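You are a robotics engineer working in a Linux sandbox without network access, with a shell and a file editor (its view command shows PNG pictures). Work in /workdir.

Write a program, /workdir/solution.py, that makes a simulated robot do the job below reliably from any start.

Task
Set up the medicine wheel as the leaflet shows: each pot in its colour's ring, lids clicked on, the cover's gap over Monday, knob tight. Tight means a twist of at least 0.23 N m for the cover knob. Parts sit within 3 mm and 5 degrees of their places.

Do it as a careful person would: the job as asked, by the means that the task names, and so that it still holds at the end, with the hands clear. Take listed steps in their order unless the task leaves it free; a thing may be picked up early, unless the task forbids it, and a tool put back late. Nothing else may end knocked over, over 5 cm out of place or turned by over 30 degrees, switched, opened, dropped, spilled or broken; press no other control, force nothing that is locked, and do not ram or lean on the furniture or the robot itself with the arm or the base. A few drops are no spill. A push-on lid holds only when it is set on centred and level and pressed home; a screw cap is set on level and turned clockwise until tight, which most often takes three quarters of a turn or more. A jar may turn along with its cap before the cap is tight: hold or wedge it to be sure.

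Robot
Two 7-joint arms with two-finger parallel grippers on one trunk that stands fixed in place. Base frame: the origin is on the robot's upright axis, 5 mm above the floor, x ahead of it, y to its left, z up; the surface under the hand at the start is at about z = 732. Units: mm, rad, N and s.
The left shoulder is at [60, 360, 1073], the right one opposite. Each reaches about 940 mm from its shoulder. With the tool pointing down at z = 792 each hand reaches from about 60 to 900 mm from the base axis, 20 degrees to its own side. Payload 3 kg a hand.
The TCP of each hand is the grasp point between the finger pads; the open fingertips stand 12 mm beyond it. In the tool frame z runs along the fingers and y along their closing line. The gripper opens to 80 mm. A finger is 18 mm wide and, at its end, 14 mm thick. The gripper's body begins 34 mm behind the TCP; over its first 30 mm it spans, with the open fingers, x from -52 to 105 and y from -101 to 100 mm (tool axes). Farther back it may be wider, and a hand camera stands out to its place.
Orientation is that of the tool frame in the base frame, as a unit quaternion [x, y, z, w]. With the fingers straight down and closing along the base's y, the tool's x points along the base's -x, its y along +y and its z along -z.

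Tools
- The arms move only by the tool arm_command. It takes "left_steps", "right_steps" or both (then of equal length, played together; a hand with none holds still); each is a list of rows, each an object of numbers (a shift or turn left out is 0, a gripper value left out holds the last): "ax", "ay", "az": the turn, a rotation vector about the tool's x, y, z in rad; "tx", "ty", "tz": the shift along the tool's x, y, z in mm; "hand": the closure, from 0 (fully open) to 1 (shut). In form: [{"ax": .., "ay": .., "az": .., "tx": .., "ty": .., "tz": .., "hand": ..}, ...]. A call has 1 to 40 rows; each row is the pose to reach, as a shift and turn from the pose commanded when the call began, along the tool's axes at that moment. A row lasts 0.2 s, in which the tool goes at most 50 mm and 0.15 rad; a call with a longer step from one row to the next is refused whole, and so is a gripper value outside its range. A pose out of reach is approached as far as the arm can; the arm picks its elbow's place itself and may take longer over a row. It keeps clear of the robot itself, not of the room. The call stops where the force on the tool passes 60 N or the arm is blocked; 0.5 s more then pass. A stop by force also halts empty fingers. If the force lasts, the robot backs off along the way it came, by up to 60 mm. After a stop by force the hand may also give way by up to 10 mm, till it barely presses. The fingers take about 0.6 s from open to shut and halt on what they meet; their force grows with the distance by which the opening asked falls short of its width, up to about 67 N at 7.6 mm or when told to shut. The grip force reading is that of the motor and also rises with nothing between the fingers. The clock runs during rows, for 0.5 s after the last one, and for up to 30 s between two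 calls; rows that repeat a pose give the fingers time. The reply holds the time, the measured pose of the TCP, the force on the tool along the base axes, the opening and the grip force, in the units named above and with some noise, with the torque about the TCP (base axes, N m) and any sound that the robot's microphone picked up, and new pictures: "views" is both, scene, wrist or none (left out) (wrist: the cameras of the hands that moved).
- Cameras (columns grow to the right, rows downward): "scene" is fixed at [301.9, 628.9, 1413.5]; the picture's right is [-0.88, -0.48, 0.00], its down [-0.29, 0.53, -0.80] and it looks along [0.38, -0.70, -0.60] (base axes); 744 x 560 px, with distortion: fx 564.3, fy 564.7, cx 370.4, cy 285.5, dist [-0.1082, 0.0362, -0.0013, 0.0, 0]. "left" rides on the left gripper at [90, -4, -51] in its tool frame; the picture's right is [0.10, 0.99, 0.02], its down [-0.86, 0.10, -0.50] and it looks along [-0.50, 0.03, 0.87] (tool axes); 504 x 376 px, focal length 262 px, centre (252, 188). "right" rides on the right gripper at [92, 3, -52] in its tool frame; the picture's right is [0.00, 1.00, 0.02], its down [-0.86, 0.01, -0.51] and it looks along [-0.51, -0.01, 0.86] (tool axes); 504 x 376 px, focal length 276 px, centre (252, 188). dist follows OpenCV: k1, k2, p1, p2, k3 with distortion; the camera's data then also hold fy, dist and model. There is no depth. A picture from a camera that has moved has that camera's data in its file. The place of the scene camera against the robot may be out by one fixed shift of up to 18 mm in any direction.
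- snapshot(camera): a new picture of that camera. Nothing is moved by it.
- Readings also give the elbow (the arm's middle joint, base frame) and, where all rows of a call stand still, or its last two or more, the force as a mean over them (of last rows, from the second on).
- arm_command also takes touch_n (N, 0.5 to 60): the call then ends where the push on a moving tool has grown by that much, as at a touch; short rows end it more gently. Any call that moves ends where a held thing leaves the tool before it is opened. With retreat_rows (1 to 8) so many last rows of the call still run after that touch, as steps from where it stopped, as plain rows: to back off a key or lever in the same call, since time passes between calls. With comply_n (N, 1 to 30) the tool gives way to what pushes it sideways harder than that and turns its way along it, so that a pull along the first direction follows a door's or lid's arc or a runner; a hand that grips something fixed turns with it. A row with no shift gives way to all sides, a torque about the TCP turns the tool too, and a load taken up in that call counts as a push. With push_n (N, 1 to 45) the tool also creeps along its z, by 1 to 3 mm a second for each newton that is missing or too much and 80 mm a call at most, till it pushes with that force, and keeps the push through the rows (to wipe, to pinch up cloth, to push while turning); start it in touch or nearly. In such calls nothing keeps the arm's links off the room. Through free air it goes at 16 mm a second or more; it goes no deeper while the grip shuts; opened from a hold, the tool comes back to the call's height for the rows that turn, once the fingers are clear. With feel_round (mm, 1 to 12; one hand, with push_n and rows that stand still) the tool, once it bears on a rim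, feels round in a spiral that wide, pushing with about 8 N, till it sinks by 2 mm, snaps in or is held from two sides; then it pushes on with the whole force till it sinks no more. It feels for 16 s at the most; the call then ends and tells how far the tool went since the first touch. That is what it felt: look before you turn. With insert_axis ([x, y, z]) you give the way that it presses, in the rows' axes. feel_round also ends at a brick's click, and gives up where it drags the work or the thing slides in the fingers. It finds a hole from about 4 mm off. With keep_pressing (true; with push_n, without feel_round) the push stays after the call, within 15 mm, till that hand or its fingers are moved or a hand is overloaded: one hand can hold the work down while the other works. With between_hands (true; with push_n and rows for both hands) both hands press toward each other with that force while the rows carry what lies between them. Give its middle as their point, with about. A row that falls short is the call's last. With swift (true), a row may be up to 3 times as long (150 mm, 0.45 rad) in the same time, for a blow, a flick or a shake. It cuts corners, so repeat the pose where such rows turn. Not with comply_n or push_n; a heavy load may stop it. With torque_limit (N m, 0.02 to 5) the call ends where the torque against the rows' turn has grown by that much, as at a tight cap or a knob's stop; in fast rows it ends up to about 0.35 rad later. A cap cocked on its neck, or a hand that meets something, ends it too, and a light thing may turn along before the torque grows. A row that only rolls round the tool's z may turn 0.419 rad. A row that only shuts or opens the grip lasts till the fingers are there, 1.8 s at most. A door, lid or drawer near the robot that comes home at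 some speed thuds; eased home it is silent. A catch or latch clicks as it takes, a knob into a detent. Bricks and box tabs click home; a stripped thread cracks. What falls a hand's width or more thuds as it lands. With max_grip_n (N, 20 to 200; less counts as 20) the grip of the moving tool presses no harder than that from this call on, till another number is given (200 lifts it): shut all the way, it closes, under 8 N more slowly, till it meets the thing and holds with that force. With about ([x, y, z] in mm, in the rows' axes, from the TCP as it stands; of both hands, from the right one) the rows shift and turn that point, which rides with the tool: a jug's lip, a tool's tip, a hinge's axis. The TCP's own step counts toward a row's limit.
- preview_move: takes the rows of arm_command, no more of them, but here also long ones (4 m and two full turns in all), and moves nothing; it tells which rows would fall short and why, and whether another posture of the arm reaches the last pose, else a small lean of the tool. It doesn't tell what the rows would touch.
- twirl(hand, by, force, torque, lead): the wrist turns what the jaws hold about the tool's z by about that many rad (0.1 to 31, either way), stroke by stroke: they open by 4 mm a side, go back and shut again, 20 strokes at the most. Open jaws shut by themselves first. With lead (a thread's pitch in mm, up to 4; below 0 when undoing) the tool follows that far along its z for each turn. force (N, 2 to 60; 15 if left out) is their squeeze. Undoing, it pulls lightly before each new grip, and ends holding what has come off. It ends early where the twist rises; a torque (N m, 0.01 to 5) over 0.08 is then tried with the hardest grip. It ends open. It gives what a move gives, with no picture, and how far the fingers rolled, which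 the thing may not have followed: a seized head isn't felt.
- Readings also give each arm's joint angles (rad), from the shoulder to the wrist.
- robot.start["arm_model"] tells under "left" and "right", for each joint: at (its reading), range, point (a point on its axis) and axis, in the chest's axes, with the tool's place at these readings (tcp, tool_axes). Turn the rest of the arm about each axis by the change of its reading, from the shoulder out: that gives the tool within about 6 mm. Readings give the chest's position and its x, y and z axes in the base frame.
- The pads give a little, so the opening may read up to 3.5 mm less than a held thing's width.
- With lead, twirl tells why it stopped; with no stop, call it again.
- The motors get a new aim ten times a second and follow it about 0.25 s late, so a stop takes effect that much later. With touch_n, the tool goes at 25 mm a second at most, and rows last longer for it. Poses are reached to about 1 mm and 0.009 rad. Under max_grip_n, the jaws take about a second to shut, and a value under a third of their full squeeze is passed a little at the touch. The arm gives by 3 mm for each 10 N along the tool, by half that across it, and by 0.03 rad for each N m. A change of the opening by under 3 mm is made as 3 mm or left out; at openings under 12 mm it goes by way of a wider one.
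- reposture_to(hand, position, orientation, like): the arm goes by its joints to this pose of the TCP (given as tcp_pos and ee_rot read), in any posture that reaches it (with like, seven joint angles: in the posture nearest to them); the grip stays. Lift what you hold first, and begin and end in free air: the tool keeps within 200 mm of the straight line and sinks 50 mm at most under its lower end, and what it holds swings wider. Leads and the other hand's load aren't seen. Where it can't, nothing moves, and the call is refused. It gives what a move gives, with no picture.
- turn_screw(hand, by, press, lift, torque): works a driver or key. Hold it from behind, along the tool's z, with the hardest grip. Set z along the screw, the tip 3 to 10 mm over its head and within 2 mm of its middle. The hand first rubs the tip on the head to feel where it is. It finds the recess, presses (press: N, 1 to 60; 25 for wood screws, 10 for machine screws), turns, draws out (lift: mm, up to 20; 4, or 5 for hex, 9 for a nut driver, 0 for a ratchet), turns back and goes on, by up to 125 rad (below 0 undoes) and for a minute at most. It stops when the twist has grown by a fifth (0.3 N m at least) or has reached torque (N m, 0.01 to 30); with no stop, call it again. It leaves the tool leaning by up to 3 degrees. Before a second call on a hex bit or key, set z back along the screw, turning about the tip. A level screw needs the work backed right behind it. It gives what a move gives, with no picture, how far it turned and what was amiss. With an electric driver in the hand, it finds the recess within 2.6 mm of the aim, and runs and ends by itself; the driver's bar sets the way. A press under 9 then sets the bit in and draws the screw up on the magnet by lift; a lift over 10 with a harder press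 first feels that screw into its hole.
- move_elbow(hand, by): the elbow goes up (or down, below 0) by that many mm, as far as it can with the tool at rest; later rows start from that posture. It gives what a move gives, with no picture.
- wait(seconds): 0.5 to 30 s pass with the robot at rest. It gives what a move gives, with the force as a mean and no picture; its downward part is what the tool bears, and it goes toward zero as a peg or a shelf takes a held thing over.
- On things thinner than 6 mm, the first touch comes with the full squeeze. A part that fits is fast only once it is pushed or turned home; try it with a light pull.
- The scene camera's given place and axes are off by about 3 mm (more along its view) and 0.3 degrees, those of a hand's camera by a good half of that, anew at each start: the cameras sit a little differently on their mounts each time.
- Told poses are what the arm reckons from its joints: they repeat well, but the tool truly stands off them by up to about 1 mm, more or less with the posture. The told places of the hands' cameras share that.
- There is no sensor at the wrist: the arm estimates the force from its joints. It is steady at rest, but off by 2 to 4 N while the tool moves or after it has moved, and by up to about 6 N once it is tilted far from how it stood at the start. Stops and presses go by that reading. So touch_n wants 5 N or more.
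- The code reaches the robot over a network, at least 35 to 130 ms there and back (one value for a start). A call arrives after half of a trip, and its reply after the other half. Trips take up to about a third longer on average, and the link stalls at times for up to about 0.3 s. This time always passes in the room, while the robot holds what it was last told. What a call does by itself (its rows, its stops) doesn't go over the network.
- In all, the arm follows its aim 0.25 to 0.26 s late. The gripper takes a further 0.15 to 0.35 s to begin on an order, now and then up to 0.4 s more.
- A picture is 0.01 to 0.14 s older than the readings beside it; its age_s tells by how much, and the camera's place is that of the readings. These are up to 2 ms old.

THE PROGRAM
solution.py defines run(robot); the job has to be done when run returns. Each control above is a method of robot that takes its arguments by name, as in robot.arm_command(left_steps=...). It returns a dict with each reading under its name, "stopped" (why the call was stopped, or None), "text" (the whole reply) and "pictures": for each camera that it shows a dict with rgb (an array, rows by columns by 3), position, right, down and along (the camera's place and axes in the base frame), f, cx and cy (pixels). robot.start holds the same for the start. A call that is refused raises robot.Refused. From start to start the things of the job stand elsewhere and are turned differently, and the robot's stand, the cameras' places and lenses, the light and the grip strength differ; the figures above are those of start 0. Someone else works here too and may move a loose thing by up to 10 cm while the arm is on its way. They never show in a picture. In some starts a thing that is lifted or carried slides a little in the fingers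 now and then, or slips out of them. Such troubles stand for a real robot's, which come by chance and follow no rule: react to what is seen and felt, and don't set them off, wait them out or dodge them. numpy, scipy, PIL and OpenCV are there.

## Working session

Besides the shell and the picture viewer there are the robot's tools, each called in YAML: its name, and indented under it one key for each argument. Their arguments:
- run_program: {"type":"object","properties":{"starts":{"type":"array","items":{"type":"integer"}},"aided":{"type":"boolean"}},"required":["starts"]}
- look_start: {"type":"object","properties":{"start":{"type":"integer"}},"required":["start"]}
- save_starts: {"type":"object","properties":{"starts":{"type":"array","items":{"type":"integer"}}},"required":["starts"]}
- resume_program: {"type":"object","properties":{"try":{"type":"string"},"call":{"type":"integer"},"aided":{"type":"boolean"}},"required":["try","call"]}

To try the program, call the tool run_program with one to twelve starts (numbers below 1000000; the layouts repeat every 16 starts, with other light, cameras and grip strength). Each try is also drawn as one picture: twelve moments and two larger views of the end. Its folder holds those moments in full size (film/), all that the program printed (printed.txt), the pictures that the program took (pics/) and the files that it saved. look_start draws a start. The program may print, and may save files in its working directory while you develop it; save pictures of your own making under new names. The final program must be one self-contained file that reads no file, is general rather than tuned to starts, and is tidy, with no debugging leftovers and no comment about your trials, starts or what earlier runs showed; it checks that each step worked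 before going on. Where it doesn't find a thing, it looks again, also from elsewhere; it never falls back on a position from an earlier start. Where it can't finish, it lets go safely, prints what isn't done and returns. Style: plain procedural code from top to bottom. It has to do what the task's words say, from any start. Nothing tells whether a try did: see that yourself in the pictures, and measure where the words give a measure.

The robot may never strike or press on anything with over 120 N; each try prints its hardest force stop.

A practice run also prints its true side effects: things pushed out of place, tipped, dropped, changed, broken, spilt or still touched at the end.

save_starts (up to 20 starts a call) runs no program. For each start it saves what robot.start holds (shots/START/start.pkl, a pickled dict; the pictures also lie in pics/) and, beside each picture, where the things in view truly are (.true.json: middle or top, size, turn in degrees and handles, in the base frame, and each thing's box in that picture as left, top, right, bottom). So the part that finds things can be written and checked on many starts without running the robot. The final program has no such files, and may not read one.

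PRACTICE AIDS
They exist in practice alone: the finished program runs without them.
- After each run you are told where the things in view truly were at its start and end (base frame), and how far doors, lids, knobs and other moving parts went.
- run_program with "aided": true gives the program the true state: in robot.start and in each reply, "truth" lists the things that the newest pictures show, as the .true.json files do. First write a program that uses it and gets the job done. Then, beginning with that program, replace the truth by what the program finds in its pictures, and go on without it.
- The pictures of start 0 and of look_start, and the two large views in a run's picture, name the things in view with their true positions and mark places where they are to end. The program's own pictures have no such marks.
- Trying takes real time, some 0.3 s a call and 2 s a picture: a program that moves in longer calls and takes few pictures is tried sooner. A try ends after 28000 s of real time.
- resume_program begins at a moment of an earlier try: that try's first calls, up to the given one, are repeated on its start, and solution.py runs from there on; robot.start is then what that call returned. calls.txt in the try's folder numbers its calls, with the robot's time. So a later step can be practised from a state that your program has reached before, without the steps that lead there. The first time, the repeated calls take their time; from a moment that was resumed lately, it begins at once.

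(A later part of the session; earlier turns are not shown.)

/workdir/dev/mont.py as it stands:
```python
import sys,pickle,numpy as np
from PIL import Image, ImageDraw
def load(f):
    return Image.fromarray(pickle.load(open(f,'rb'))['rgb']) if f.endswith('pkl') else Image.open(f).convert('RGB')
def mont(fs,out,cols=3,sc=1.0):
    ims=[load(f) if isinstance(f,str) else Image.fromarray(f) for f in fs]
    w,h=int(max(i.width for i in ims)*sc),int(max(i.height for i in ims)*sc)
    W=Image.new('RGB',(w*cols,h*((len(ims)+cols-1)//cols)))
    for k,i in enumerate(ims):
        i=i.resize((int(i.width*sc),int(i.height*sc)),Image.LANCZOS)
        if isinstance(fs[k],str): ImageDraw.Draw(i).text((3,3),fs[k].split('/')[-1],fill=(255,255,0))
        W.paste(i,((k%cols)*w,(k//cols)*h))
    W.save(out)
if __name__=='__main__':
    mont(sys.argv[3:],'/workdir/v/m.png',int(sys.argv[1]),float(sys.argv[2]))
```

```bash
cd /workdir; sed -n 1,300p dev/src/e_job.py
```

```text
# ---------------------------------------------------------------- getting to know the table

def start_up(robot):
    world.clear()
    world.update(robot=robot, reply=robot.start, clicked=False, busy=None, parts=[], scale=np.ones(2),
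                 mount={hand: np.zeros(6) for hand in SIDE})
    for hand in SIDE:
        world[hand] = dict(pose=np.zeros(5), opening=80.0, load=None)
        follow_reading(hand, 1)
    level = np.mean([world[hand]['pose'][2] for hand in SIDE])
    world.update(high=level + 100, table=level - 330)
    move_hands({hand: [at_height(world[hand]['pose'], world['high'])] for hand in SIDE})


def look_from_above(x, y, tilt):
    """Both hands take a view from high up, one to each side of this place."""
    move_hands({hand: [np.array([x, y + 260 * side, world['high'], 0, tilt])] for hand, side in SIDE.items()})
    return [look(hand) for hand in SIDE]


def survey():
    """Find the wheel, the parts and whatever else stands on the table, and calibrate both hands."""
    views, spare, points = [], [], []
    for x, y, tilt in STATIONS:
        beside, here, ahead = (look_from_above(x + dx, y + dy, tilt) for dx, dy in ((0, 60), (0, 0), (60, 0)))
        views += here
        spare += beside + ahead
        points += map(solid_points, here, beside, ahead)
    if not (find_wheel(views) or find_wheel(spare)):
        raise RuntimeError('the wheel was not found')
    missing = find_parts(views) and find_parts(views + spare)
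    if len(missing) > 9:
        raise RuntimeError('most parts were not found')
    map_obstacles(np.vstack(points))
    world['area'] = cv2.convexHull(np.float32([part['place'][:2] for part in world['parts']]))
    nearer, farther = sorted(SIDE, key=lambda hand: apart(shoulder(hand), world['wheel']))
    measure_up(nearer, True)
    measure_up(farther, False)
    for part in world['parts']:
        part['place'], part['yaw'] = fit_part(part['views'], part['kind'], on_table(part['place']), part['yaw'], (4, 3, 2))
    for kind in missing:
        world['parts'].append(dict(kind=kind, place=world['wheel'], yaw=0.0, seated=False, day=None))
        find_again(world['parts'][-1])
    map_obstacles(np.vstack(points))


def feel_height(hand, point):
    """Touch what lies at about this point with the shut fingertips. Returns its height, or None."""
    pose, cost = best_stance(hand, point, 0)
    world[hand]['opening'] = 0.0
    if cost > RISKY or not travel(hand, at_height(pose, pose[2] + 18)):
        return None
    z = lower(hand, pose[2] - 24)
    move(hand, at_height(pose, pose[2] + 18))
    world[hand]['opening'] = 80.0
    return z - tip_drop(pose[4]) if pose[2] - 19 < z < pose[2] + 16 else None


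def look_at(hand, point, twist, height, back=-15):
    """Look at a point from this high up and this far back, with the hand at this twist, or as nearly as the arm can."""
    outward = bearing(point - shoulder(hand))
    yaw = outward + SIDE[hand] * twist
    for nearer, higher in itertools.product(sorted(range(-150, 300, 15), key=abs), range(0, 240, 40)):
        tips = point - back * heading(yaw) - nearer * heading(outward) + (height + higher - 12) * UP
        poses, costs = stances(hand, tips, 0, 80, np.array([yaw]))
        if costs[0] < 3:
            travel(hand, poses[0])
            break
    return look(hand)


def calibrate(hand, views, with_width):
    """Fit the wheel and the camera's seat on its bracket to close views from several sides and to the survey's."""
    def draw(n, view):
        x, y, monday = n[:3] if any(view is close for close in views) else n[3:6]
        return drawn(view, 'wheel', on_table([x, y]), rotation(monday), n[7:], n[6])

    distant, surveyed = world['overview']
    numbers = fit(views + [view for view in distant if view['hand'] == hand], draw,
                  [*world['wheel'][:2], world['monday'], *surveyed, world['scale'][0], *world['mount'][hand]],
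                  [10] * 6 + [0.1 if with_width else 1e-5, 1, 1, 2, 0.1, 0.1, 0.1], (14, 10, 7, 4, 3, 2, 1.5))
    before = world['mount'][hand], world['scale'][0]
    world['mount'][hand], world['scale'][0] = numbers[7:], numbers[6]
    place = on_table(numbers)
    shares = [support(view, 'wheel', place, rotation(numbers[2]), 0.1) for view in views]
    trace('calibrate', hand, numbers, np.array(shares))
    if all(share > 0.62 for share in shares):
        world.update(wheel=place, monday=numbers[2])
        return True
    world['mount'][hand], world['scale'][0] = before
    return False


def measure_up(hand, with_size):
    """Touch the table, and the post for the kit's height, and calibrate the hand's camera on the wheel."""
    engage(hand)
    for attempt in range(4):
        if 'table' not in world[hand]:
            z = feel_height(hand, free_spot(15 + 10 * attempt, np.array([600, 120 * SIDE[hand], 0])))
            if z is None:
                continue
            world['table'] = world[hand]['table'] = z
        views = [look_at(hand, world['wheel'], twist, height) for twist, height in ((75, 135), (-170, 135), (-85, 135), (0, 230), (0, 135))]
        if not calibrate(hand, views, with_size):
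            world['wheel'], world['monday'] = search_wheel(look_at(hand, world['wheel'], 0, 300))
            continue
        top = feel_height(hand, seat_place(None, SHAPE['post'][1])) if with_size else None
        if top is not None:
            world['scale'][1] = (top - world['table']) / SHAPE['post'][1]
        if not with_size or top is not None and calibrate(hand, views, with_size):
            return
    raise RuntimeError(f'the {hand} hand could not measure the wheel')


def locate_wheel(hand):
    """Bring the wheel's place up to date, from higher up where need be. Returns the view that showed it."""
    view = look(hand)
    for twist, height in ((0, 260), (-90, 320), (60, 360), (0, 400), (0, 300)):
        if track_wheel(past_load(view)):
            return view
        view = look_at(hand, world['wheel'], twist, height)
    raise RuntimeError('the wheel is not to be seen any more')


# ---------------------------------------------------------------- taking and putting

def label(part):
    return part['kind'] + ' pot' * (part['kind'] in DAYS)


def holding(hand):
    part = world[hand]['load']
    return part is not None and abs(reading(hand, 'finger_gap') + 1 - part['width']) < 4


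def look_round(point, height):
    """Views of a point from four sides, by the hand that is better placed for it."""
    hand = min(SIDE, key=lambda hand: abs(apart(point, shoulder(hand)) - 520) - 120 * (hand == world['busy']))
    engage(hand)
    world[hand]['opening'] = 80.0
    return [look_at(hand, point, twist, height, 0.4 * height - 30) for twist in (-175, -90, -5, 80)]


def find_again(part):
    """Look for a part, which may lie any way up, round where it was last known to be and then all over the table."""
    kind, (radius, height) = part['kind'], size(part['kind'])
    taken = [whereabouts(other) + size(other['kind'])[1] / 2 * UP for other in world['parts'] if other is not part]
    places = [on_table(place) for place in itertools.product((400, 730), (-520, -170, 170, 520))]
    for near in [part['place']] * 3 + sorted(places, key=lambda place: apart(place, part['place'])) * 2:
        centre, axis, score = search_part(look_round(on_table(near), 270), kind, near, 230, taken)
        trace('SEARCH', kind, centre, axis, score)
        if score > 0.68:
            views = look_round(centre, 95 + 1.3 * radius)
            rough, (centre, axis, score) = centre, search_part(views, kind, centre, 20, taken)
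            trace('EXAMINE', kind, centre - world['table'] * UP, top_way(views, kind, centre, axis), score)
            if score > 0.77:
                axis = top_way(views, kind, centre, axis)
                part.update(place=centre - height / 2 * UP, axis=axis, yaw=gap_bearing(views[-2], centre),
                            fallen=axis[2] < 0.99 or centre[2] - height / 2 > world['table'] + 3.5)
                return
            taken += [rough, centre]
    raise RuntimeError(f'the {label(part)} is not to be found')


def held_pose(view, part):
    """Foot and axes of a held part. Its hold is its foot in the tool's frame and the hand's tilt that makes it upright."""
    hold = part['hold']
    return view['tcp'] + view['tool'] @ hold[:3], view['tool'] @ rotation(0, hold[3] - 180) @ rotation(part['spin'])


def past_load(view):
    """The view with what its hand holds masked out."""
    view = dict(view, free=view['free'].copy())
    if part := world[view['hand']]['load']:
        (foot, turn), (radius, height) = held_pose(view, part), size(part['kind'])
        rim = (radius + 2) * heading(np.arange(0, 360, 10.0))
        mask_out(view, foot + np.vstack([rim - UP, rim + height * UP]) @ turn.T)
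    return view


def slide(view, part):
    """How far the held part has slid down in the fingers: where its outline has the most contrast."""
    foot, turn = held_pose(view, part)
    drops, contrast = np.arange(-1, 10, 0.25), []
    for drop in drops:
        pixels, normals, _ = drawn(view, handle(part['kind']), foot - drop * UP, turn)
        inner, outer = sample(view['rgb'], np.stack([pixels + 0.8 * normals, pixels - 0.8 * normals]))
        contrast.append(np.tanh(abs(inner - outer).sum(1) / 20).mean())
    trace('slide', part['kind'], drops[np.argmax(contrast)], max(contrast), max(contrast[:8]))
    return drops[np.argmax(contrast)] if max(contrast) > max(contrast[:8]) + 0.12 else 0.0


def take(hand, part, pose):
    """Grip a loose part in this stance and lift it. Returns whether the hand holds it."""
    kind, arm, planned = part['kind'], world[hand], part['place']
    top = size(handle(kind))[1]
    engage(hand)
    arm['opening'] = grip_width(kind) + 8
    for z in (cruising_height(hand), world['table'] + top + tip_drop(pose[4]) + 14):
        if z == cruising_height(hand):
            travel(hand, at_height(pose, z))
        else:
            move(hand, at_height(pose, z + 30), at_height(pose, z))
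        if not track_part(view := look(hand), part):
            find_again(part)
            return False
        if apart(part['place'], planned) > 5:
            return False
        pose = np.array([*part['place'][:2], *pose[2:]])
    if 'axis' not in part and top_way([view], kind, part['place'] + top / 2 * UP, UP)[2] < 0:
        find_again(part)
        return False
    move(hand, at_height(pose, z - 8))
    floor, tips = world['table'] + tip_drop(pose[4]), TIPS[kind] * world['scale'][1]
    z = lower(hand, floor - 9) if tips < 3 else lower(hand, floor + tips, 4.0)
    if z > floor + max(tips, 1) + 2.5:
        return False
    if tips < 3:
        floor = z
        move(hand, at_height(pose, floor + tips), contact=True)
    grip(hand, 0)
    tcp, tool = measured(hand)
    hold = np.append((np.append(part['place'][:2], floor - tip_drop(pose[4])) - tcp) @ tool * [1, 0, 1], pose[4])
    part.update(hold=hold, width=grip_width(kind), spin=part['yaw'] - bearing(tool[:, 1]) + 90)
    arm['load'] = part
    trace('hold', kind, hold, look(hand) and '', floor - tip_drop(pose[4]) - world['table'], reading(hand, 'finger_gap') - grip_width(kind))
    if holding(hand):
        move(hand, at_height(pose, pose[2] + 10), at_height(pose, cruising_height(hand)), step=30)
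    return still_held(hand)


def still_held(hand):
    """Whether the load is in the fingers. If it is not, open them and find where it lies."""
    arm = world[hand]
    if holding(hand):
        return True
    part = arm['load']
    trace('LOST', part['kind'])
    part['place'] = on_table(arm['pose'])
    release(hand, max(part['width'], reading(hand, 'finger_gap')))
    find_again(part)
    return False


def release(hand, width):
    """Open the fingers a little past this width and draw them up."""
    arm = world[hand]
    arm['load'] = None
    grip(hand, max(arm['opening'], width + 5))
    move(hand, at_height(arm['pose'], arm['pose'][2] + 12), at_height(arm['pose'], cruising_height(hand) + 20), step=25)


def over(foot, part, yaw):
    """The pose at this yaw that has the held part upright with its foot at this point."""
    return np.array([*(foot - rotation(yaw, 180 - part['hold'][3]) @ part['hold'][:3]), yaw, part['hold'][3]])


def set_down(hand, near):
    """Set the held part on a bare spot of the table, as nearly upright as the hand can turn it."""
    part = world[hand]['load']
    tilt = np.clip(part['hold'][3], *TILT_RANGE)
    lift = max(body_drop(tilt) + 12 - tip_drop(tilt), TIPS[part['kind']] / 2)
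    options = [(*best_stance(hand, free_spot(size(part['kind'])[0] + room, place) + lift * UP, part['width'] + 8, [tilt]), room)
               for place, room in ((near, 0), (near, 40), ([600, 250 * SIDE[hand], 0], 60), ([600, 0, 0], 80))]
    pose, cost, _ = min(options, key=lambda option: option[1] + option[2] / 20)
    trace('SET DOWN', part['kind'], pose, cost, part['hold'])
    if cost > 5 * RISKY:
        raise RuntimeError(f'there is no room to set the {label(part)} down')
    travel(hand, at_height(pose, world['table'] + load_extent(hand)[1] + 25))
    if still_held(hand):
        lower(hand, world['table'] + max(body_drop(tilt) + 2, tip_drop(tilt) - 4))
        part.update(place=on_table(pose), yaw=pose[3] + part['spin'])
        release(hand, part['width'] + 3)
        if part['fallen']:
            find_again(part)


def stand_up(part):
    """Take a part from where it fell and set it down again. One that lies upside down comes to lie on its side."""
    hand, pose, width, upright = plan_righting(part)
    trace('RIGHTING', part['kind'], hand, pose, width, upright)
    engage(hand)
    world[hand]['opening'] = width + 8
    if travel(hand, at_height(pose, cruising_height(hand) + 10)):
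        lower(hand, pose[2], 4.0)
        grip(hand, 0)
        part.update(hold=np.array([0, 0, 8 + np.hypot(*size(handle(part['kind'])) * [1, 0.5]), upright]), width=width, spin=0)
        world[hand]['load'] = part
        if holding(hand):
            move(hand, at_height(pose, pose[2] + 15), at_height(pose, cruising_height(hand)), step=15)
        if still_held(hand):
            set_down(hand, part['place'])


def line_up(hand, part, day, yaw):
    """Bring the held part just over its seat, by sight. Returns whether it is there."""
    kind = part['kind']
    for attempt in range(5):
        aimed = seat_place(day, SEAT[kind][0] + 8)
        travel(hand, at_height(over(aimed, part, yaw), cruising_height(hand)))
```

```bash
cd /workdir; sed -n 300,560p dev/src/e_job.py; cat dev/x2.py
```

```text
        travel(hand, at_height(over(aimed, part, yaw), cruising_height(hand)))
        if not holding(hand):
            return False
        view = look(hand) if kind == 'cover' else locate_wheel(hand)
        part['hold'][:3] -= slide(view, part) * UP @ view['tool']
        if kind == 'cover' and support(past_load(view), 'wheel', world['wheel'], rotation(world['monday']), 0.03) < 0.3:
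            return False
        if apart(aimed, seat_place(day, 0)) < 5 and apart(aimed, view['tcp']) < 30:
            pose = over(seat_place(day, SEAT[kind][0] + 8), part, yaw)
            move(hand, at_height(pose, pose[2] + 5), pose, step=20)
            if kind == 'cover' or track_wheel(past_load(look(hand))) and apart(aimed, seat_place(day, 0)) < 5:
                move(hand, over(seat_place(day, SEAT[kind][0] + 3), part, yaw))
                return holding(hand)
        pose, cost = best_stance(hand, seat_place(day, SEAT[kind][1] + TIPS[kind]), grip_width(kind) + 5, [part['hold'][3]])
        yaw = pose[3]
        if cost > RISKY:
            break
    return False


def insert(hand, part, day):
    """Lower the lined-up part into its seat, circling lightly where it bears on a rim. Returns whether it is in."""
    kind, pose = part['kind'], world[hand]['pose']
    home = over(seat_place(day, SEAT[kind][1]), part, pose[3])[2]
    if kind == 'sleeve':
        home = max(home, seat_place(None, SHAPE['post'][1])[2] - 31)
    depth = home if kind == 'sleeve' else home - 8
    z = lower(hand, depth, 3.0 if kind in ('sleeve', 'cover') else 2.0)
    trace('insert', kind, z - home, reading(hand, 'wrist_force'))
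    for radius in (1.3, 2.2, 3.2):
        if z < home + 2.5 or not holding(hand):
            break
        circle = [[*(pose[:2] + radius * heading(angle)[:2]), z - 3, *pose[3:]] for angle in np.arange(0, 361, 45.0)]
        move(hand, at_height(pose, z - 3), *np.array(circle), at_height(pose, z - 3), contact=True)
        trace('circled', reading(hand, 'tcp_pos')[2] - z, reading(hand, 'wrist_force'))
        move(hand, at_height(pose, reading(hand, 'tcp_pos')[2]), contact=True)
        z = lower(hand, depth, 3.0)
        trace('FELT', kind, radius, z - home)
    return home - 4 < z < home + 2.5 and holding(hand)


def sits_right(hand, part, day):
    """Look whether the part that was let go sits in its place. Its yaw now counts from Monday."""
    kind, view = part['kind'], locate_wheel(hand)
    seat = seat_place(day, SEAT[kind][1])
    place, yaw = fit_part([view], kind, seat, world['monday'] + part['yaw'], (14, 9) * (kind == 'cover') + (6, 4, 2, 1.5))
    part['yaw'] = wrapped(yaw - world['monday'])
    share = support(view, kind, place, rotation(yaw), 0.3)
    trace('sits', kind, place - seat, share, part['yaw'])
    return share > 0.35 and apart(place, seat) < 3


def press_lid(hand, day):
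    """Press a lid with the shut fingertips, harder and harder, till it clicks."""
    for _ in range(3):
        if world['clicked']:
            return True
        pose, _ = best_stance(hand, seat_place(day, SEAT['lid'][1] + SHAPE['lid'][1]), 0)
        lean = np.radians(pose[4])
        pose[:3] -= heading(pose[3]) * (12 * np.sin(lean) - 8 * np.sign(lean) * np.cos(lean))
        world[hand]['opening'] = 0.0
        travel(hand, at_height(pose, pose[2] + 10))
        z = touched = lower(hand, pose[2] - 10, 3.0)
        idle = reading(hand, 'wrist_force')
        while not world['clicked'] and z > touched - 45 and (spare := 56 - np.linalg.norm(reading(hand, 'wrist_force'))) > 2:
            z -= np.clip(spare / 6, 1, 8)
            if move(hand, at_height(pose, z), step=4.1, contact=True):
                break
        trace('press', day, touched - pose[2], reading(hand, 'tcp_pos') - pose[:3], touched - z, idle, reading(hand, 'wrist_force'), world['clicked'], pose[4])
        move(hand, at_height(pose, touched + 4), step=8, contact=True)
        move(hand, at_height(pose, cruising_height(hand) + 20))
        if not world['clicked']:
            locate_wheel(hand)
    return world['clicked']


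def free_sweep(hand, kind, height, tilt=0):
    """The widest range of yaws, least and greatest, through which the hand can turn a part on the post."""
    poses, costs = stances(hand, seat_place(None, height), tilt, grip_width(kind) + 10)
    order = np.argsort(poses[:, 3])
    runs, count = ndimage.label(costs[order] < 5)
    if not count:
        return None
    yaws = poses[order, 3][runs == 1 + np.bincount(runs)[1:].argmax()]
    return yaws[0], yaws[-1]


def turning_hand(kind, height):
    """Engage the hand that can best turn a part on the post. Returns it and its range of yaws."""
    sweeps = {hand: free_sweep(hand, kind, height) or (0, 0) for hand in SIDE}
    hand = max(SIDE, key=lambda hand: np.ptp(sweeps[hand]) * (1.3 if hand == world['busy'] else 1))
    if np.ptp(sweeps[hand]) < 30:
        raise RuntimeError(f'no hand has room to turn the {kind}')
    engage(hand)
    return hand, *sweeps[hand]


def cover_error(hand, cover):
    """Look down through the cover's gap. Returns how far the cover has to turn to lie over Monday."""
    twist = SIDE[hand] * (world[hand]['pose'][3] - bearing(world['wheel'] - shoulder(hand)))
    look_at(hand, seat_place(DAYS[0], 0), np.clip(twist, -170, 70), 170, 35)
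    sits_right(hand, cover, None)
    return -cover['yaw']


def straddle(hand, kind, height, yaw):
    """Bring the open fingers down beside a part whose foot is at this height on the post. Returns the pose."""
    world[hand]['opening'] = grip_width(kind) + 10
    travel(hand, np.array([*world['wheel'][:2], cruising_height(hand) + 35, yaw, 0]))
    locate_wheel(hand)
    pose = np.array([*(seat_place(None, height + TIPS[kind]) + tip_drop(0) * UP), yaw, 0])
    travel(hand, at_height(pose, pose[2] + 25))
    lower(hand, pose[2], 4.0)
    return pose


def align_cover(cover):
    """Turn the cover till its gap lies over Monday. Each grip is where the last was, or the hub would twist in it."""
    hand = world['busy']
    yaw = world[hand]['pose'][3]
    for attempt in range(8):
        if abs(error := cover_error(hand, cover)) < 1.2 + 0.3 * attempt:
            return
        hand, least, most = turning_hand('cover', SEAT['cover'][1] + TIPS['cover'])
        error = np.clip(error, least - most, most - least)
        yaw = np.clip(yaw, least - min(error, 0), most - max(error, 0))
        pose = straddle(hand, 'cover', SEAT['cover'][1], yaw)
        grip(hand, 0)
        move(hand, pose + [0, 0, 0, error, 0], turn=5, contact=True, torque_limit=0.5)
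        yaw = world[hand]['pose'][3]
        cover['yaw'] += yaw - pose[3]
        release(hand, grip_width('cover'))
    raise RuntimeError("the cover's gap would not stay over Monday")


def screw(hand, yaw):
    """Press on the gripped knob and turn it clockwise to this yaw. Returns whether it resisted."""
    pose = at_height(world[hand]['pose'], reading(hand, 'tcp_pos')[2] - 7)
    move(hand, pose, contact=True)
    trace('pressed', reading(hand, 'ft_torque'), reading(hand, 'wrist_force'))
    turn = max(pose[3] - yaw, 1)
    stopped = move(hand, pose - [0, 0, PITCH * turn / 360, turn, 0], contact=True, torque_limit=0.5)
    trace('stroke', pose[3] - world[hand]['pose'][3], reading(hand, 'tcp_pos'), reading(hand, 'ft_torque'), reading(hand, 'wrist_force'), stopped)
    move(hand, at_height(world[hand]['pose'], reading(hand, 'tcp_pos')[2]), contact=True)
    return bool(stopped)


def tighten(cover):
    """Screw the knob down stroke by stroke till it resists twice running, and see that the cover has kept its place."""
    bottom = SEAT['washer'][1] + SHAPE['washer'][1]
    hand, least, most = turning_hand('knob', bottom + TIPS['knob'])
    height, strokes = SEAT['knob'][1] - 1, int(14 * 360 / (most - least))
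    while height > bottom + 1.5:
        pose, resisted = straddle(hand, 'knob', height, most), 0
        lowest = pose[2] - (height - bottom) * world['scale'][1]
        while resisted < 2 or most - world[hand]['pose'][3] > 25:
            if (strokes := strokes - 1) < 0:
                raise RuntimeError('the knob does not get tight')
            move(hand, pose, turn=20)
            grip(hand, 0, 60)
            resisted = resisted + 1 if screw(hand, least) else 0
            grip(hand, grip_width('knob') + 10)
            pose = at_height(pose, max(pose[2] - PITCH * (most - world[hand]['pose'][3]) / 360, lowest))
        release(hand, grip_width('knob'))
        top = feel_height(hand, seat_place(None, bottom + SHAPE['knob'][1]))
        if top is None:
            raise RuntimeError('the knob is not on the post')
        height = (top - world['table']) / world['scale'][1] - SHAPE['knob'][1]
        trace('knob height', height - bottom)
    turned = gap_bearing(look_at(hand, world['wheel'], 0, 200), seat_place(None, SEAT['cover'][1])) - cover['yaw'] - world['monday']
    world['monday'] += np.clip(wrapped(turned), -25, 25)
    if abs(cover_error(hand, cover)) > 5:
        raise RuntimeError("the cover's gap has turned off Monday")


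def put_on(hand, part, day, yaw):
    """Put the held part in its seat and let go. Returns whether it sits there."""
    kind = part['kind']
    if kind == 'cover' and abs(error := wrapped(world['monday'] - part['spin'] - yaw)) < 4:
        yaw += error
    if kind == 'knob':
        stroke_end, yaw = free_sweep(hand, kind, SEAT[kind][1], part['hold'][3]) or (yaw, yaw)
    world['clicked'] = False
    if not (line_up(hand, part, day, yaw) and insert(hand, part, day)):
        if still_held(hand):
            set_down(hand, part['place'])
        look_at(world['busy'], world['wheel'], 0, 200)
        locate_wheel(world['busy'])
        return False
    part.update(seated=True, day=day, yaw=wrapped(world[hand]['pose'][3] + part['spin'] - world['monday']))
    if kind == 'knob':
        screw(hand, stroke_end)
    release(hand, part['width'])
    if not sits_right(hand, part, day):
        trace('NOT SITTING')
        part.update(place=(seat := whereabouts(part)), seated=False)
        find_again(part)
        part.update(seated=np.linalg.norm(part['place'] - seat) < 3.5 and part['axis'][2] > 0.99)
        part['yaw'] = wrapped(part['yaw'] - world['monday'] * part['seated'])
        engage(hand)
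    if part['seated'] and kind == 'lid' and not press_lid(hand, day):
        part.update(place=whereabouts(part), seated=False)
        find_again(part)
    return part['seated']


def fit_parts(kinds):
    """Put all parts of these kinds on the wheel. Returns the last of them."""
    while loose := [part for part in world['parts'] if part['kind'] in kinds and not part['seated']]:
        fallen = [part for part in loose if part['fallen']]
        plan = dict(part=fallen[0]) if fallen else plan_next(loose)
        part = plan['part']
        trace('PLAN', label(part), *[plan.get(k) for k in ('day', 'hand', 'take', 'put', 'cost', 'spot')])
        part['tries'] = part.get('tries', 0) + 1
        if part['tries'] > 14:
            raise RuntimeError(f'the {label(part)} could not be fitted')
        if fallen:
            stand_up(part)
        elif take(plan['hand'], part, plan['take']):
            if 'spot' in plan:
                part['relayed'] = True
                set_down(plan['hand'], plan['spot'])
            else:
                put_on(plan['hand'], part, plan['day'], plan['put'][3])
    return part


def withdraw():
    """Set down whatever is still held and take the hands clear of the work."""
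    for hand in sorted(SIDE, key=lambda hand: hand != world['busy']):
        try:
            if part := world[hand]['load']:
                part['fallen'], part['hold'][3] = False, np.clip(part['hold'][3], -32, 16)
                set_down(hand, part['place'])
            park(hand)
        except (RuntimeError, world['robot'].Refused) as trouble:
            print(f'The {hand} hand could not be taken clear: {trouble}.')


def run(robot):
    start_up(robot)
    steps = ['pots', 'lids', 'sleeve', 'cover', 'washer', 'knob']
    try:
        survey()
        while steps:
            part = fit_parts(dict(pots=DAYS, lids=['lid']).get(steps[0], steps[:1]))
            if steps[0] == 'cover':
                align_cover(cover := part)
            if steps[0] == 'knob':
                tighten(cover)
            steps.pop(0)
    except (RuntimeError, robot.Refused) as trouble:
        print(f'Stopped: {trouble}. Not done: {", ".join(steps)}.')
    withdraw()

# experiment: let parts go on purpose on their way to the wheel
_line_up = line_up
def line_up(hand, part, day, yaw):
    if 'rng' not in world:
        world['rng'] = rng = np.random.default_rng(int(world['table'] * 1000 + world['wheel'][0] * 100))
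        for k in rng.choice(18, 4, replace=False, p=(w := np.array([1 if p['kind'] in DAYS + ['lid'] else 2.5 for p in world['parts']])) / w.sum()): world['parts'][k]['doomed'] = True
    if part.pop('doomed', 0):
        goal = at_height(over(seat_place(day, SEAT[part['kind']][0] + 8), part, yaw), cruising_height(hand))
        start = world[hand]['pose']; share = world['rng'].uniform(0.35, 1)
        mid = within_reach(hand, (start + share * (goal - start))[None])[0]
        mid[4] += world['rng'].uniform(-25, 10) * (part['kind'] != 'cover')
        travel(hand, mid)
        trace('INJECT', part['kind'], mid, apart(mid, np.append(world['wheel'], [0, 0])))
        grip(hand, part['width'] + 12); move(hand, at_height(mid, mid[2] + 25)); grip(hand, 0)
        return False
    return _line_up(hand, part, day, yaw)
```

```bash
cd /workdir; for s in 56 54 60 50; do echo "=== $s"; grep -E 'INJECT|LOST|SEARCH|EXAMINE|RIGHTING|SET DOWN|NOT SITTING|UNWIND|STOP|SOUND|FELT|END' runs/015_start$s/log.txt | cut -c1-170 | awk '/SEARCH/{n++; if(n>4) next} !/SEARCH/{n=0} {print}' | head -60; done
```

```text
=== 56
[257s c186 v85] STOP stopped in row 5 (left hand): the held thing left the tool; the commanded pose is now the measured one
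[259s c186 v85] LOST pink
[273s c195 v89] SEARCH pink [602.46 393.54 821.42] [ 0.04 -0.01  1.  ] 0.91
[291s c203 v93] EXAMINE pink [601.86 392.97  18.13] [ 0. -0.  1.] 0.92
[308s c213 v96] INJECT pink [634.08 194.82 946.2  -42.62   1.91] 163.22
[308s c214 v96] SOUND ['heard: thud']
[312s c216 v96] LOST pink
[330s c226 v100] SEARCH pink [704.92 131.46 819.14] [ 0.72 -0.69  0.04] 0.95
[351s c234 v104] EXAMINE pink [704.69 130.94  16.4 ] [ 0.73 -0.68 -0.01] 0.89
[357s c237 v106] RIGHTING pink left [ 704.69  130.94  829.61 -207.89   16.  ] 32.55 -74.38
[374s c241 v106] SET DOWN pink [ 690.    210.    848.66 -204.    -64.  ] 8.61 [  0.     0.    32.53 -74.38]
[378s c243 v106] STOP stopped in row 7 (left hand): the arm was blocked (forearm on something outside); the commanded pose is now the measured one
[396s c253 v110] SEARCH pink [655.91 235.08 819.52] [-0.93  0.36  0.02] 0.93
[417s c261 v114] EXAMINE pink [655.39 234.1   15.95] [-0.91  0.4   0.04] 0.89
[417s c261 v114] RIGHTING pink left [655.39 234.1  829.16 -23.72  16.  ] 32.55 -71.64
[433s c265 v114] SET DOWN pink [660.   240.   848.66  60.   -64.  ] 8.94 [  0.     0.    32.53 -71.64]
[464s c277 v118] SEARCH pink [653.49 227.75 820.66] [-0.04 -0.05 -1.  ] 0.93
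[484s c285 v122] EXAMINE pink [653.05 226.58  18.48] [0.02 0.   1.  ] 0.91
[546s c331 v137] INJECT green [567.3   82.34 948.2   37.5   -4.7 ] 60.04
[550s c334 v137] LOST green
[568s c343 v141] SEARCH green [549.11  65.03 833.24] [ 0.06 -0.05  1.  ] 0.96
[571s c344 v141] UNWIND [-1.27  0.5   2.08  1.78 -0.44  1.62  0.25]
[593s c353 v145] EXAMINE green [549.53  64.47  32.07] [-0.    0.01  1.  ] 0.93
[598s c356 v147] RIGHTING green right [549.53  64.47 844.41  34.76   8.  ] 32.55 8.1
[618s c361 v147] SET DOWN green [480.   135.   826.35  36.     8.1 ] 1.23 [ 0.    0.   32.53  8.1 ]
[646s c373 v151] SEARCH green [482.33 135.64 822.01] [0.01 0.01 1.  ] 0.96
[666s c381 v155] EXAMINE green [481.55 135.86  17.81] [-0.   -0.01  1.  ] 0.93
[952s c596 v206] INJECT sleeve [552.34 146.91 958.4  -19.9   -3.85] 121.53
[956s c599 v206] LOST sleeve
[972s c608 v210] SEARCH sleeve [455.24 146.41 814.77] [ 1.   -0.08 -0.01] 0.97
[990s c616 v214] EXAMINE sleeve [455.02 146.87  12.19] [-1.    0.08  0.02] 0.97
[995s c619 v216] RIGHTING sleeve left [455.02 146.87 825.4   -4.42  16.  ] 26.63 -72.59
[1008s c623 v216] SET DOWN sleeve [450.   150.   848.66  48.   -64.  ] 8.43 [  0.     0.    33.83 -72.59]
[1035s c634 v220] SEARCH sleeve [447.   147.41 825.59] [-0.01 -0.    1.  ] 1.0
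[1053s c642 v224] EXAMINE sleeve [446.68 147.1   21.94] [ 0.01 -0.    1.  ] 0.99
[1102s c671 v233] INJECT cover [613.67  27.53 937.4   40.45 -24.  ] 14.76
[1106s c674 v233] LOST cover
[1125s c684 v237] SEARCH cover [782.02 -74.66 805.82] [-0.01 -0.03  1.  ] 0.78
[1146s c692 v241] EXAMINE cover [782.5  -74.82   0.88] [0.   0.01 1.  ] 0.87
[1378s c813 v263] STOP stopped in row 21 (right hand): the torque grew by the amount asked; the commanded pose is now the measured one
[1414s c825 v263] STOP stopped in row 8 (right hand): the torque grew by the amount asked; the commanded pose is now the measured one
[1423s c831 v263] STOP stopped in row 17 (right hand): the torque grew by the amount asked; the commanded pose is now the measured one
[1500s c855 v263] STOP stopped in row 3 (right hand): the torque grew by the amount asked; the commanded pose is now the measured one
[1523s c867 v263] STOP stopped in row 23 (right hand): the torque grew by the amount asked; the commanded pose is now the measured one
[1539s c870 v263] END cpu 108.59
=== 54
[220s c150 v73] STOP stopped in row 4 (left hand): the held thing left the tool; the commanded pose is now the measured one
[221s c150 v73] LOST blue
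[241s c160 v77] SEARCH blue [700.94 373.59 770.54] [0.01 0.   1.  ] 0.99
[262s c168 v81] EXAMINE blue [701.46 373.48  15.99] [-0.01  0.    1.  ] 0.96
[280s c178 v84] INJECT blue [706.71 162.61 885.01   1.03 -18.8 ] 155.56
[280s c179 v84] SOUND ['heard: thud']
[284s c181 v84] LOST blue
[304s c191 v88] SEARCH blue [665.39 144.56 772.14] [-0.01  0.01 -1.  ] 0.98
[325s c199 v92] EXAMINE blue [665.5  144.43  16.42] [ 0.   -0.01  1.  ] 0.96
[381s c238 v105] FELT red 1.3 0.03
[399s c251 v109] INJECT yellow [658.64  74.58 885.4   30.12 -19.88] 58.51
[403s c254 v109] LOST yellow
[425s c264 v113] SEARCH yellow [683.27  64.26 791.78] [-0.96  0.28 -0.03] 0.94
[446s c272 v117] EXAMINE yellow [683.88  64.5   36.69] [ 0.96 -0.27  0.  ] 0.94
[451s c275 v119] RIGHTING yellow left [ 683.88   64.5   802.8  -195.5    24.  ] 30.86 -65.94
[466s c279 v119] SET DOWN yellow [ 615.    255.    800.96 -196.    -64.  ] 8.75 [  0.     0.    30.37 -65.94]
[486s c290 v123] SEARCH yellow [572.85 280.69 772.23] [0.01 0.06 1.  ] 0.98
[505s c298 v127] EXAMINE yellow [572.76 280.23  17.05] [ 0. -0.  1.] 0.98
[865s c566 v196] INJECT cover [721.21 -60.39 875.83  26.1    8.  ] 98.68
[869s c569 v196] LOST cover
[888s c579 v200] SEARCH cover [730.4  -68.03 788.39] [-0.3   0.25 -0.92] 0.97
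[910s c587 v204] EXAMINE cover [730.15 -68.63  31.98] [ 0.3  -0.26  0.92] 0.97
[916s c590 v206] RIGHTING cover right [733.1  -71.24 809.12 138.48   0.  ] 30.77 -23.22
[929s c594 v206] SET DOWN cover [ 720.   -225.    774.22  136.    -23.22] 3.22 [  0.     0.    25.38 -23.22]
[952s c606 v210] SEARCH cover [ 722.77 -228.46  757.6 ] [0.   0.01 1.  ] 0.88
[973s c614 v214] EXAMINE cover [ 722.88 -228.33    1.12] [0. 0. 1.] 0.89
[1028s c655 v227] UNWIND [-2.42  1.21  2.5   2.44 -0.61  1.78  0.32]
[1049s c667 v230] INJECT knob [681.9   47.36 870.    45.43   7.34] 39.53
[1053s c670 v230] LOST knob
[1076s c680 v234] SEARCH knob [683.53  49.69 819.32] [ 0.42 -0.28  0.86] 0.87
[1096s c688 v238] EXAMINE knob [683.35  50.29  59.22] [ 0.01 -0.17  0.98] 0.74
[1118s c696 v242] SEARCH knob [679.08  42.95 808.62] [-0.28 -0.63 -0.72] 0.64
[1139s c704 v246] SEARCH knob [677.91  43.09 809.31] [0.35 0.56 0.75] 0.64
[1160s c712 v250] SEARCH knob [684.56  48.08 830.33] [0.48 0.18 0.86] 0.66
[1184s c721 v254] SEARCH knob [ 910.34 -400.54  775.5 ] [ 0.33 -0.71  0.62] 0.52
[1282s c761 v274] EXAMINE knob [550.95 646.52  37.27] [ 0.63 -0.74  0.23] 0.45
[1304s c770 v278] SEARCH knob [ 898.44 -466.38  781.59] [-0.19 -0.94 -0.28] 0.56
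[1322s c777 v282] SEARCH knob [ 474.98 -579.69  771.96] [-0.01 -0.97  0.25] 0.66
[1327s c779 v282] UNWIND [ 2.01  0.98 -2.68  2.47  0.37  1.59 -0.85]
[1350s c788 v286] SEARCH knob [681.92  53.02 829.71] [-0.4   0.74 -0.54] 0.65
[1374s c797 v290] SEARCH knob [ 877.52 -396.21  784.58] [-0.37  0.6  -0.71] 0.54
[1397s c806 v294] SEARCH knob [190.02 308.61 776.37] [ 0.74  0.01 -0.67] 0.57
[1414s c813 v298] SEARCH knob [179.13 -28.91 772.04] [ 0.94  0.04 -0.33] 0.65
[1472s c837 v310] EXAMINE knob [543.17 656.93  57.37] [0.95 0.32 0.04] 0.46
[1495s c846 v314] SEARCH knob [ 901.1  -464.18  772.16] [-0.21 -0.94 -0.28] 0.57
[1513s c853 v318] SEARCH knob [ 428.56 -574.27  775.1 ] [-0.05 -1.    0.07] 0.67
[1518s c854 v318] END cpu 145.31
=== 60
[163s c114 v61] INJECT orange [538.9  140.14 818.2    6.42  -4.19] 88.23
[168s c117 v61] LOST orange
[190s c127 v65] SEARCH orange [489.05 177.51 697.78] [-0.    0.01  1.  ] 0.99
[208s c135 v69] EXAMINE orange [489.26 177.49  17.93] [ 0.01 -0.   -1.  ] 0.98
[214s c138 v71] RIGHTING orange left [489.26 177.49 707.14  13.15  24.  ] 35.09 -156.52
[227s c142 v71] SET DOWN orange [ 450.    165.    724.06 -100.    -64.  ] 9.14 [   0.      0.     33.   -156.52]
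[250s c153 v75] SEARCH orange [448.26 165.16 697.15] [-0.17 -0.98  0.06] 0.98
[269s c161 v79] EXAMINE orange [448.88 164.85  16.72] [ 0.18  0.98 -0.02] 0.97
[269s c161 v79] RIGHTING orange left [ 448.88  164.85  705.94 -100.63   24.  ] 35.09 -67.0
[285s c165 v79] STOP stopped in row 7 (left hand): the held thing left the tool; the commanded pose is now the measured one
[287s c165 v79] LOST orange
[299s c172 v81] UNWIND [-1.75  0.64  2.19  2.33 -0.53  1.26 -1.31]
[306s c176 v83] SEARCH orange [447.11 177.63 697.36] [-0.  0.  1.] 0.99
[324s c184 v87] EXAMINE orange [447.47 177.49  18.14] [ 0.   -0.01 -1.  ] 0.98
[324s c184 v87] RIGHTING orange right [447.47 177.49 707.35  85.05  24.  ] 35.09 -155.21
[347s c189 v87] SET DOWN orange [435.   180.   724.16 156.   -64.  ] 9.16 [   0.      0.     33.   -155.21]
[360s c194 v87] UNWIND [ 2.03  0.58 -1.    1.74 -0.72  1.14 -1.27]
[382s c203 v91] SEARCH orange [437.47 184.69 696.4 ] [ 0.83 -0.55  0.04] 0.96
[403s c211 v95] EXAMINE orange [437.43 184.56  17.05] [ 0.82 -0.57  0.02] 0.92
[403s c211 v95] RIGHTING orange right [437.43 184.56 705.76 145.52  16.  ] 35.09 -72.58
[421s c215 v95] SET DOWN orange [435.   180.   724.16 156.   -64.  ] 8.48 [  0.     0.    33.   -72.58]
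[446s c227 v99] SEARCH orange [437.86 176.77 695.36] [-0.01 -0.01  1.  ] 0.98
[466s c235 v103] EXAMINE orange [437.86 176.84  17.17] [-0.    0.01  1.  ] 0.97
[542s c282 v118] UNWIND [ 1.64 -0.67 -1.14  2.21 -0.63  1.31  0.02]
[620s c338 v136] INJECT red [570.44 165.05 818.7  -66.67   2.12] 73.32
[622s c341 v136] SOUND ['heard: thud, thud']
[624s c341 v136] LOST red
[639s c350 v140] SEARCH red [557.07 115.65 701.51] [ 0.04 -0.67 -0.74] 0.82
[658s c358 v144] EXAMINE red [553.7  116.1   28.03] [-0.25  0.51  0.82] 0.61
[675s c365 v148] SEARCH red [561.84 124.2  706.59] [ 0.57 -0.2  -0.8 ] 0.6
[690s c372 v152] SEARCH red [551.47 125.71 719.93] [-0.5   0.22  0.84] 0.7
[708s c380 v156] EXAMINE red [563.19 123.01  36.11] [-0.12 -0.65 -0.75] 0.55
[729s c388 v160] SEARCH red [567.89 131.75 704.57] [-0.34 -0.94  0.07] 0.49
[747s c396 v164] SEARCH red [544.06 120.7  711.4 ] [ 0.48 -0.42 -0.77] 0.71
[766s c404 v168] EXAMINE red [560.97 110.41  34.  ] [-0.47  0.02 -0.88] 0.5
[789s c413 v172] SEARCH red [ 962.04 -380.78  717.9 ] [-0.37  0.67 -0.65] 0.34
[807s c421 v176] SEARCH red [519.85  65.45 744.25] [-0.5  -0.63  0.6 ] 0.52
[828s c430 v180] SEARCH red [788.66 302.68 702.93] [-0.68 -0.18 -0.71] 0.14
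[844s c437 v184] SEARCH red [487.4  297.95 784.14] [ 0.1  -0.26  0.96] 0.18
[946s c478 v204] EXAMINE red [550.36 111.6   37.8 ] [ 0.38  0.48 -0.79] 0.46
[969s c487 v208] SEARCH red [ 968.83 -398.44  706.54] [-0.81 -0.03 -0.59] 0.31
[987s c495 v212] SEARCH red [515.32  59.38 752.6 ] [-0.49 -0.65  0.58] 0.51
[999s c499 v213] UNWIND [ 2.46 -1.19 -1.62  0.69 -1.28  1.82 -2.79]
[1015s c506 v216] SEARCH red [810.76 288.67 696.77] [-0.98 -0.13  0.15] 0.14
[1031s c513 v220] SEARCH red [489.22 293.93 778.46] [ 0.07 -0.06 -1.  ] 0.18
[1055s c522 v224] SEARCH red [ 965.28 -423.9   709.25] [ 0.42 -0.72  0.56] 0.38
[1071s c529 v228] SEARCH red [ 463.  -625.9  683.7] [ 0.82  0.43 -0.39] 0.0
[1078s c530 v228] END cpu 124.98
=== 50
[273s c187 v85] INJECT blue [614.3   62.08 948.7   76.23 -10.84] 199.53
[273s c188 v85] SOUND ['heard: thud']
[278s c190 v85] LOST blue
[296s c200 v89] SEARCH blue [596.52 -22.39 826.26] [-0.01 -0.   -1.  ] 0.98
[317s c208 v93] EXAMINE blue [596.56 -22.16  17.99] [0.   0.01 1.  ] 0.98
[469s c319 v128] INJECT lid [616.73 -75.3  932.9  -86.73 -20.12] 98.89
[471s c322 v128] SOUND ['heard: thud, thud']
[474s c322 v128] LOST lid
[492s c332 v132] SEARCH lid [689.83 -54.96 870.05] [ 0.42  0.38 -0.82] 0.75
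[517s c340 v136] EXAMINE lid [693.67 -59.2   40.76] [-0.41  0.36  0.83] 0.63
[539s c348 v140] SEARCH lid [ 637.85 -276.16  826.44] [-0.2   0.45  0.87] 0.74
[567s c357 v144] EXAMINE lid [ 638.16 -278.22   16.95] [-0.28 -0.09  0.95] 0.67
[590s c366 v148] SEARCH lid [ 655.2  -152.72  850.66] [-0.12 -0.62 -0.77] 0.72
[614s c374 v152] EXAMINE lid [ 661.19 -151.7    39.19] [-0.38  0.46  0.8 ] 0.6
[635s c382 v156] SEARCH lid [ 789.62 -154.74  831.01] [-0.77  0.46 -0.45] 0.71
[660s c390 v160] EXAMINE lid [ 792.03 -154.17   19.59] [ 0.83 -0.32  0.46] 0.65
[678s c398 v164] SEARCH lid [ 610.58 -171.02  836.11] [-0.58 -0.28 -0.76] 0.74
[700s c406 v168] EXAMINE lid [ 618.88 -153.46   18.83] [0.9  0.44 0.08] 0.59
[724s c415 v172] SEARCH lid [767.62 -29.29 832.71] [ 0.5   0.63 -0.59] 0.74
[750s c424 v176] EXAMINE lid [764.93 -35.22  17.03] [0.56 0.83 0.02] 0.58
[767s c431 v180] SEARCH lid [601.25 -43.72 840.02] [ 0.63 -0.14  0.77] 0.74
[790s c439 v184] EXAMINE lid [618.75 -64.89  31.52] [ 0.81 -0.55  0.18] 0.55
[806s c443 v185] UNWIND [ 2.42 -0.91 -1.74  0.69 -1.    1.97 -2.79]
[822s c450 v188] SEARCH lid [ 643.66 -286.25  821.41] [0.03 0.01 1.  ] 0.73
[848s c459 v192] EXAMINE lid [ 653.61 -270.98   83.3 ] [0.33 0.63 0.7 ] 0.49
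[865s c466 v196] SEARCH lid [ 526.2  -353.22  823.03] [-0.04  0.05  1.  ] 0.8
[888s c474 v200] EXAMINE lid [ 533.76 -347.29   16.86] [ 0.24 -0.03  0.97] 0.65
[901s c478 v201] UNWIND [ 2.4  -1.06 -1.36  0.72 -1.35  2.08 -2.73]
[916s c485 v204] SEARCH lid [927.46 385.77 834.33] [-0.14  0.15  0.98] 0.71
[941s c494 v208] EXAMINE lid [931.24 384.6   22.99] [-0.53 -0.37  0.76] 0.64
[958s c501 v212] SEARCH lid [326.36 472.79 827.55] [ 0.95 -0.12  0.27] 0.58
[982s c510 v216] SEARCH lid [ 653.33 -189.06  826.68] [ 0.52  0.66 -0.55] 0.71
[1007s c518 v220] EXAMINE lid [ 667.88 -196.71   21.24] [-0.41 -0.81  0.42] 0.63
[1025s c526 v224] SEARCH lid [ 537.17 -264.96  825.09] [ 0.03  0.22 -0.98] 0.73
[1047s c534 v228] EXAMINE lid [ 545.7  -265.68   17.  ] [ 0.02 -0.24  0.97] 0.65
[1051s c535 v228] UNWIND [ 2.07  0.56 -2.15  1.88  0.46  1.58  1.06]
[1076s c545 v232] SEARCH lid [757.82 -19.32 833.91] [ 0.38  0.74 -0.55] 0.72
[1102s c554 v236] EXAMINE lid [734.01 -19.57  27.53] [0.31 0.95 0.03] 0.57
[1119s c561 v240] SEARCH lid [603.92 -54.74 835.59] [-0.67  0.15 -0.72] 0.74
[1142s c569 v244] EXAMINE lid [614.34 -74.29  19.55] [ 0.92 -0.3   0.26] 0.56
[1165s c578 v248] SEARCH lid [ 558.31 -510.3   821.94] [0.08 0.01 1.  ] 0.66
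[1186s c585 v252] SEARCH lid [ 548.29 -509.73  826.7 ] [ 0.59 -0.03 -0.81] 0.76
[1208s c593 v256] EXAMINE lid [ 550.5  -507.27   16.84] [-0.    0.19  0.98] 0.67
[1231s c602 v260] SEARCH lid [918.04 388.17 840.25] [-0.76  0.03 -0.65] 0.67
[1250s c609 v264] SEARCH lid [326.05 472.68 829.92] [-0.96  0.14 -0.26] 0.58
[1256s c610 v264] END cpu 185.4
```

```bash
cd /workdir; grep -A200 'PLAN washer' runs/015_start56/log.txt | grep -v pressed | cut -c1-200 | head -70; ls runs/015_start56 | grep -v '^v'; cat dev/vs.py
```

```text
[1173s c715 v250] PLAN washer None right [ 765.65 -224.48  818.     24.      0.  ] [603.75  35.61 895.01  23.6    0.  ] 0.52 None
[1177s c717 v251] part washer [ 766.87 -224.97  804.6 ] 0.0 0.7
[1178s c719 v252] part washer [ 766.21 -224.86  804.6 ] 0.0 0.86
[1183s c724 v253] hold washer [ 0.18 -0.   13.1   0.  ]  0.2 -0.79
[1188s c727 v254] wheel [604.41  35.31 804.66] 302.74 0.74
[1188s c727 v254] slide washer 0.5 0.92 0.92
[1189s c729 v255] wheel [604.18  35.47 804.64] 304.55 0.73
[1194s c731 v255] insert washer 0.6 [2.  0.1 1.8]
[1196s c734 v256] wheel [604.42  35.69 804.69] 304.61 0.77
[1196s c734 v256] sits washer [ 0.27 -0.19  0.  ] 0.7 54.81
[1196s c734 v256] PLAN knob None right [ 712.14 -336.27  818.86   20.      0.  ] [604.42  35.69 912.43  20.61   0.  ] 0.34 None
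[1200s c736 v257] part knob [ 712.47 -336.54  804.6 ] -0.0 0.94
[1201s c738 v258] part knob [ 712.68 -336.78  804.6 ] -0.0 0.76
[1208s c743 v259] hold knob [-0.27 -0.   14.4   0.  ]  0.0 -0.7
[1217s c746 v260] wheel [604.11  35.93 804.66] 304.27 0.73
[1217s c746 v260] slide knob -0.25 0.57 0.57
[1218s c748 v261] wheel [604.26  35.98 804.66] 304.29 0.73
[1221s c750 v261] insert knob 0.36 [ 1.4 -0.5  0.9]
[1230s c752 v261] stroke 276.0 [605.4  37.  911.8] [-0.19  0.17  0.02] [-1.1 -1.2 14.1] None
[1233s c756 v262] wheel [605.16  35.97 804.93] 305.07 0.73
[1233s c756 v262] sits knob [-0.79  0.39 -0.  ] 0.85 -96.21
[1243s c759 v263] wheel [605.31  36.33 804.78] 304.33 0.8
[1258s c765 v263] stroke 272.0 [606.7  36.4 910.6] [-0.27  0.29  0.02] [-1.  -0.2 12.7] None
[1273s c771 v263] stroke 272.0 [606.4  36.3 909.5] [-0.17  0.44  0.01] [ 1.6 -0.2 12.3] None
[1289s c777 v263] stroke 272.0 [606.5  36.2 908.4] [-0.19  0.19  0.16] [ 1.3 -2.5 13.1] None
[1305s c783 v263] stroke 272.0 [606.1  36.6 907.6] [-0.33  0.45  0.08] [-0.3  0.6 13. ] None
[1321s c789 v263] stroke 272.0 [605.7  36.3 906.4] [-0.21  0.4  -0.02] [-2.6 -0.6 13.6] None
[1338s c795 v263] stroke 272.0 [606.6  36.3 905.4] [-0.14  0.27  0.  ] [-0.1 -2.1 13.4] None
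[1354s c801 v263] stroke 272.0 [606.2  36.4 904.2] [ 0.   -0.02 -0.05] [-0.1 -2.3 11.2] None
[1371s c807 v263] stroke 272.0 [606.1  36.9 903.4] [-0.26  0.21  0.56] [-0.5 -0.5 12.7] None
[1378s c813 v263] STOP stopped in row 21 (right hand): the torque grew by the amount asked; the commanded pose is now the measured one
[1386s c813 v263] stroke 144.23 [607.1  37.  904. ] [-0.37  0.41  0.18] [-0.2 -0.1  3.3] stopped in row 21 (right hand): the torque grew by the amount asked; the commanded pose is now the measured one
[1406s c819 v263] stroke 272.0 [605.6  37.5 903.2] [-0.23  0.68  0.48] [ 2.8  0.4 11.6] None
[1414s c825 v263] STOP stopped in row 8 (right hand): the torque grew by the amount asked; the commanded pose is now the measured one
[1417s c825 v263] stroke 47.9 [606.3  36.6 903.7] [ 0.28 -0.03  0.04] [2.4 0.1 0.4] stopped in row 8 (right hand): the torque grew by the amount asked; the commanded pose is now the measured one
[1423s c831 v263] STOP stopped in row 17 (right hand): the torque grew by the amount asked; the commanded pose is now the measured one
[1429s c831 v263] stroke 119.71 [605.6  38.1 904.4] [ 0.28 -0.24  0.02] [ 1.4  0.3 -0.2] stopped in row 17 (right hand): the torque grew by the amount asked; the commanded pose is now the measured one
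[1449s c837 v263] stroke 272.0 [607.   37.4 902.7] [-0.02  0.1   0.36] [-1.2  0.3 13.3] None
[1470s c843 v263] stroke 272.0 [606.6  36.7 902.5] [-0.28  0.36  0.5 ] [-1.1 -1.4 13.5] None
[1492s c849 v263] stroke 272.0 [606.7  35.7 903.8] [-0.36  0.41  0.5 ] [-0.9 -1.8 14.5] None
[1500s c855 v263] STOP stopped in row 3 (right hand): the torque grew by the amount asked; the commanded pose is now the measured one
[1502s c855 v263] stroke 18.35 [607.   35.7 904.2] [0.12 0.15 0.23] [-2.  -3.3  1.3] stopped in row 3 (right hand): the torque grew by the amount asked; the commanded pose is now the measured one
[1515s c861 v263] stroke 272.0 [606.7  36.8 902.7] [-0.31  0.02  0.61] [-0.1 -1.6 12.1] None
[1523s c867 v263] STOP stopped in row 23 (right hand): the torque grew by the amount asked; the commanded pose is now the measured one
[1532s c867 v263] stroke 164.51 [606.2  37.2 903.4] [0.07 0.09 0.01] [ 0.8 -1.2  0.1] stopped in row 23 (right hand): the torque grew by the amount asked; the commanded pose is now the measured one
[1539s c870 v263] END cpu 108.59
calls.txt
film
film.png
log.txt
obstacles.pkl
pics
printed.txt
replies.txt
solution.py
# vs.py COLS SCALE run:n[,n..] ...  -> views with the believed outlines
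from lib import *
from mont import mont
ims=[]
for a in sys.argv[3:]:
    run,ns=a.split(':')
    for n in ns.split(','):
        v=vload(run,n); items=[('wheel',world['wheel'],rotation(world['monday']))] if 'wheel' in world else []
        L=world[v['hand']]['load']
        items+=[(p['kind'],p['place'],rotation(p['yaw'])) for p in world['parts'] if not p['seated'] and p is not L]
        if L: h=L['hold']; items.append((L['kind'],v['tcp']+v['tool']@h[:3],v['tool']@rotation(0,h[3]-180)@rotation(L['spin'])))
        im=show(v,items,1 if float(sys.argv[2])<=1 else 2); cv2.putText(im,f'{run}:{n}',(4,14),0,.5,(255,255,0)); ims.append(im)
mont(ims,'/workdir/v/m.png',int(sys.argv[1]),float(sys.argv[2])/(1 if float(sys.argv[2])<=1 else 2))
```

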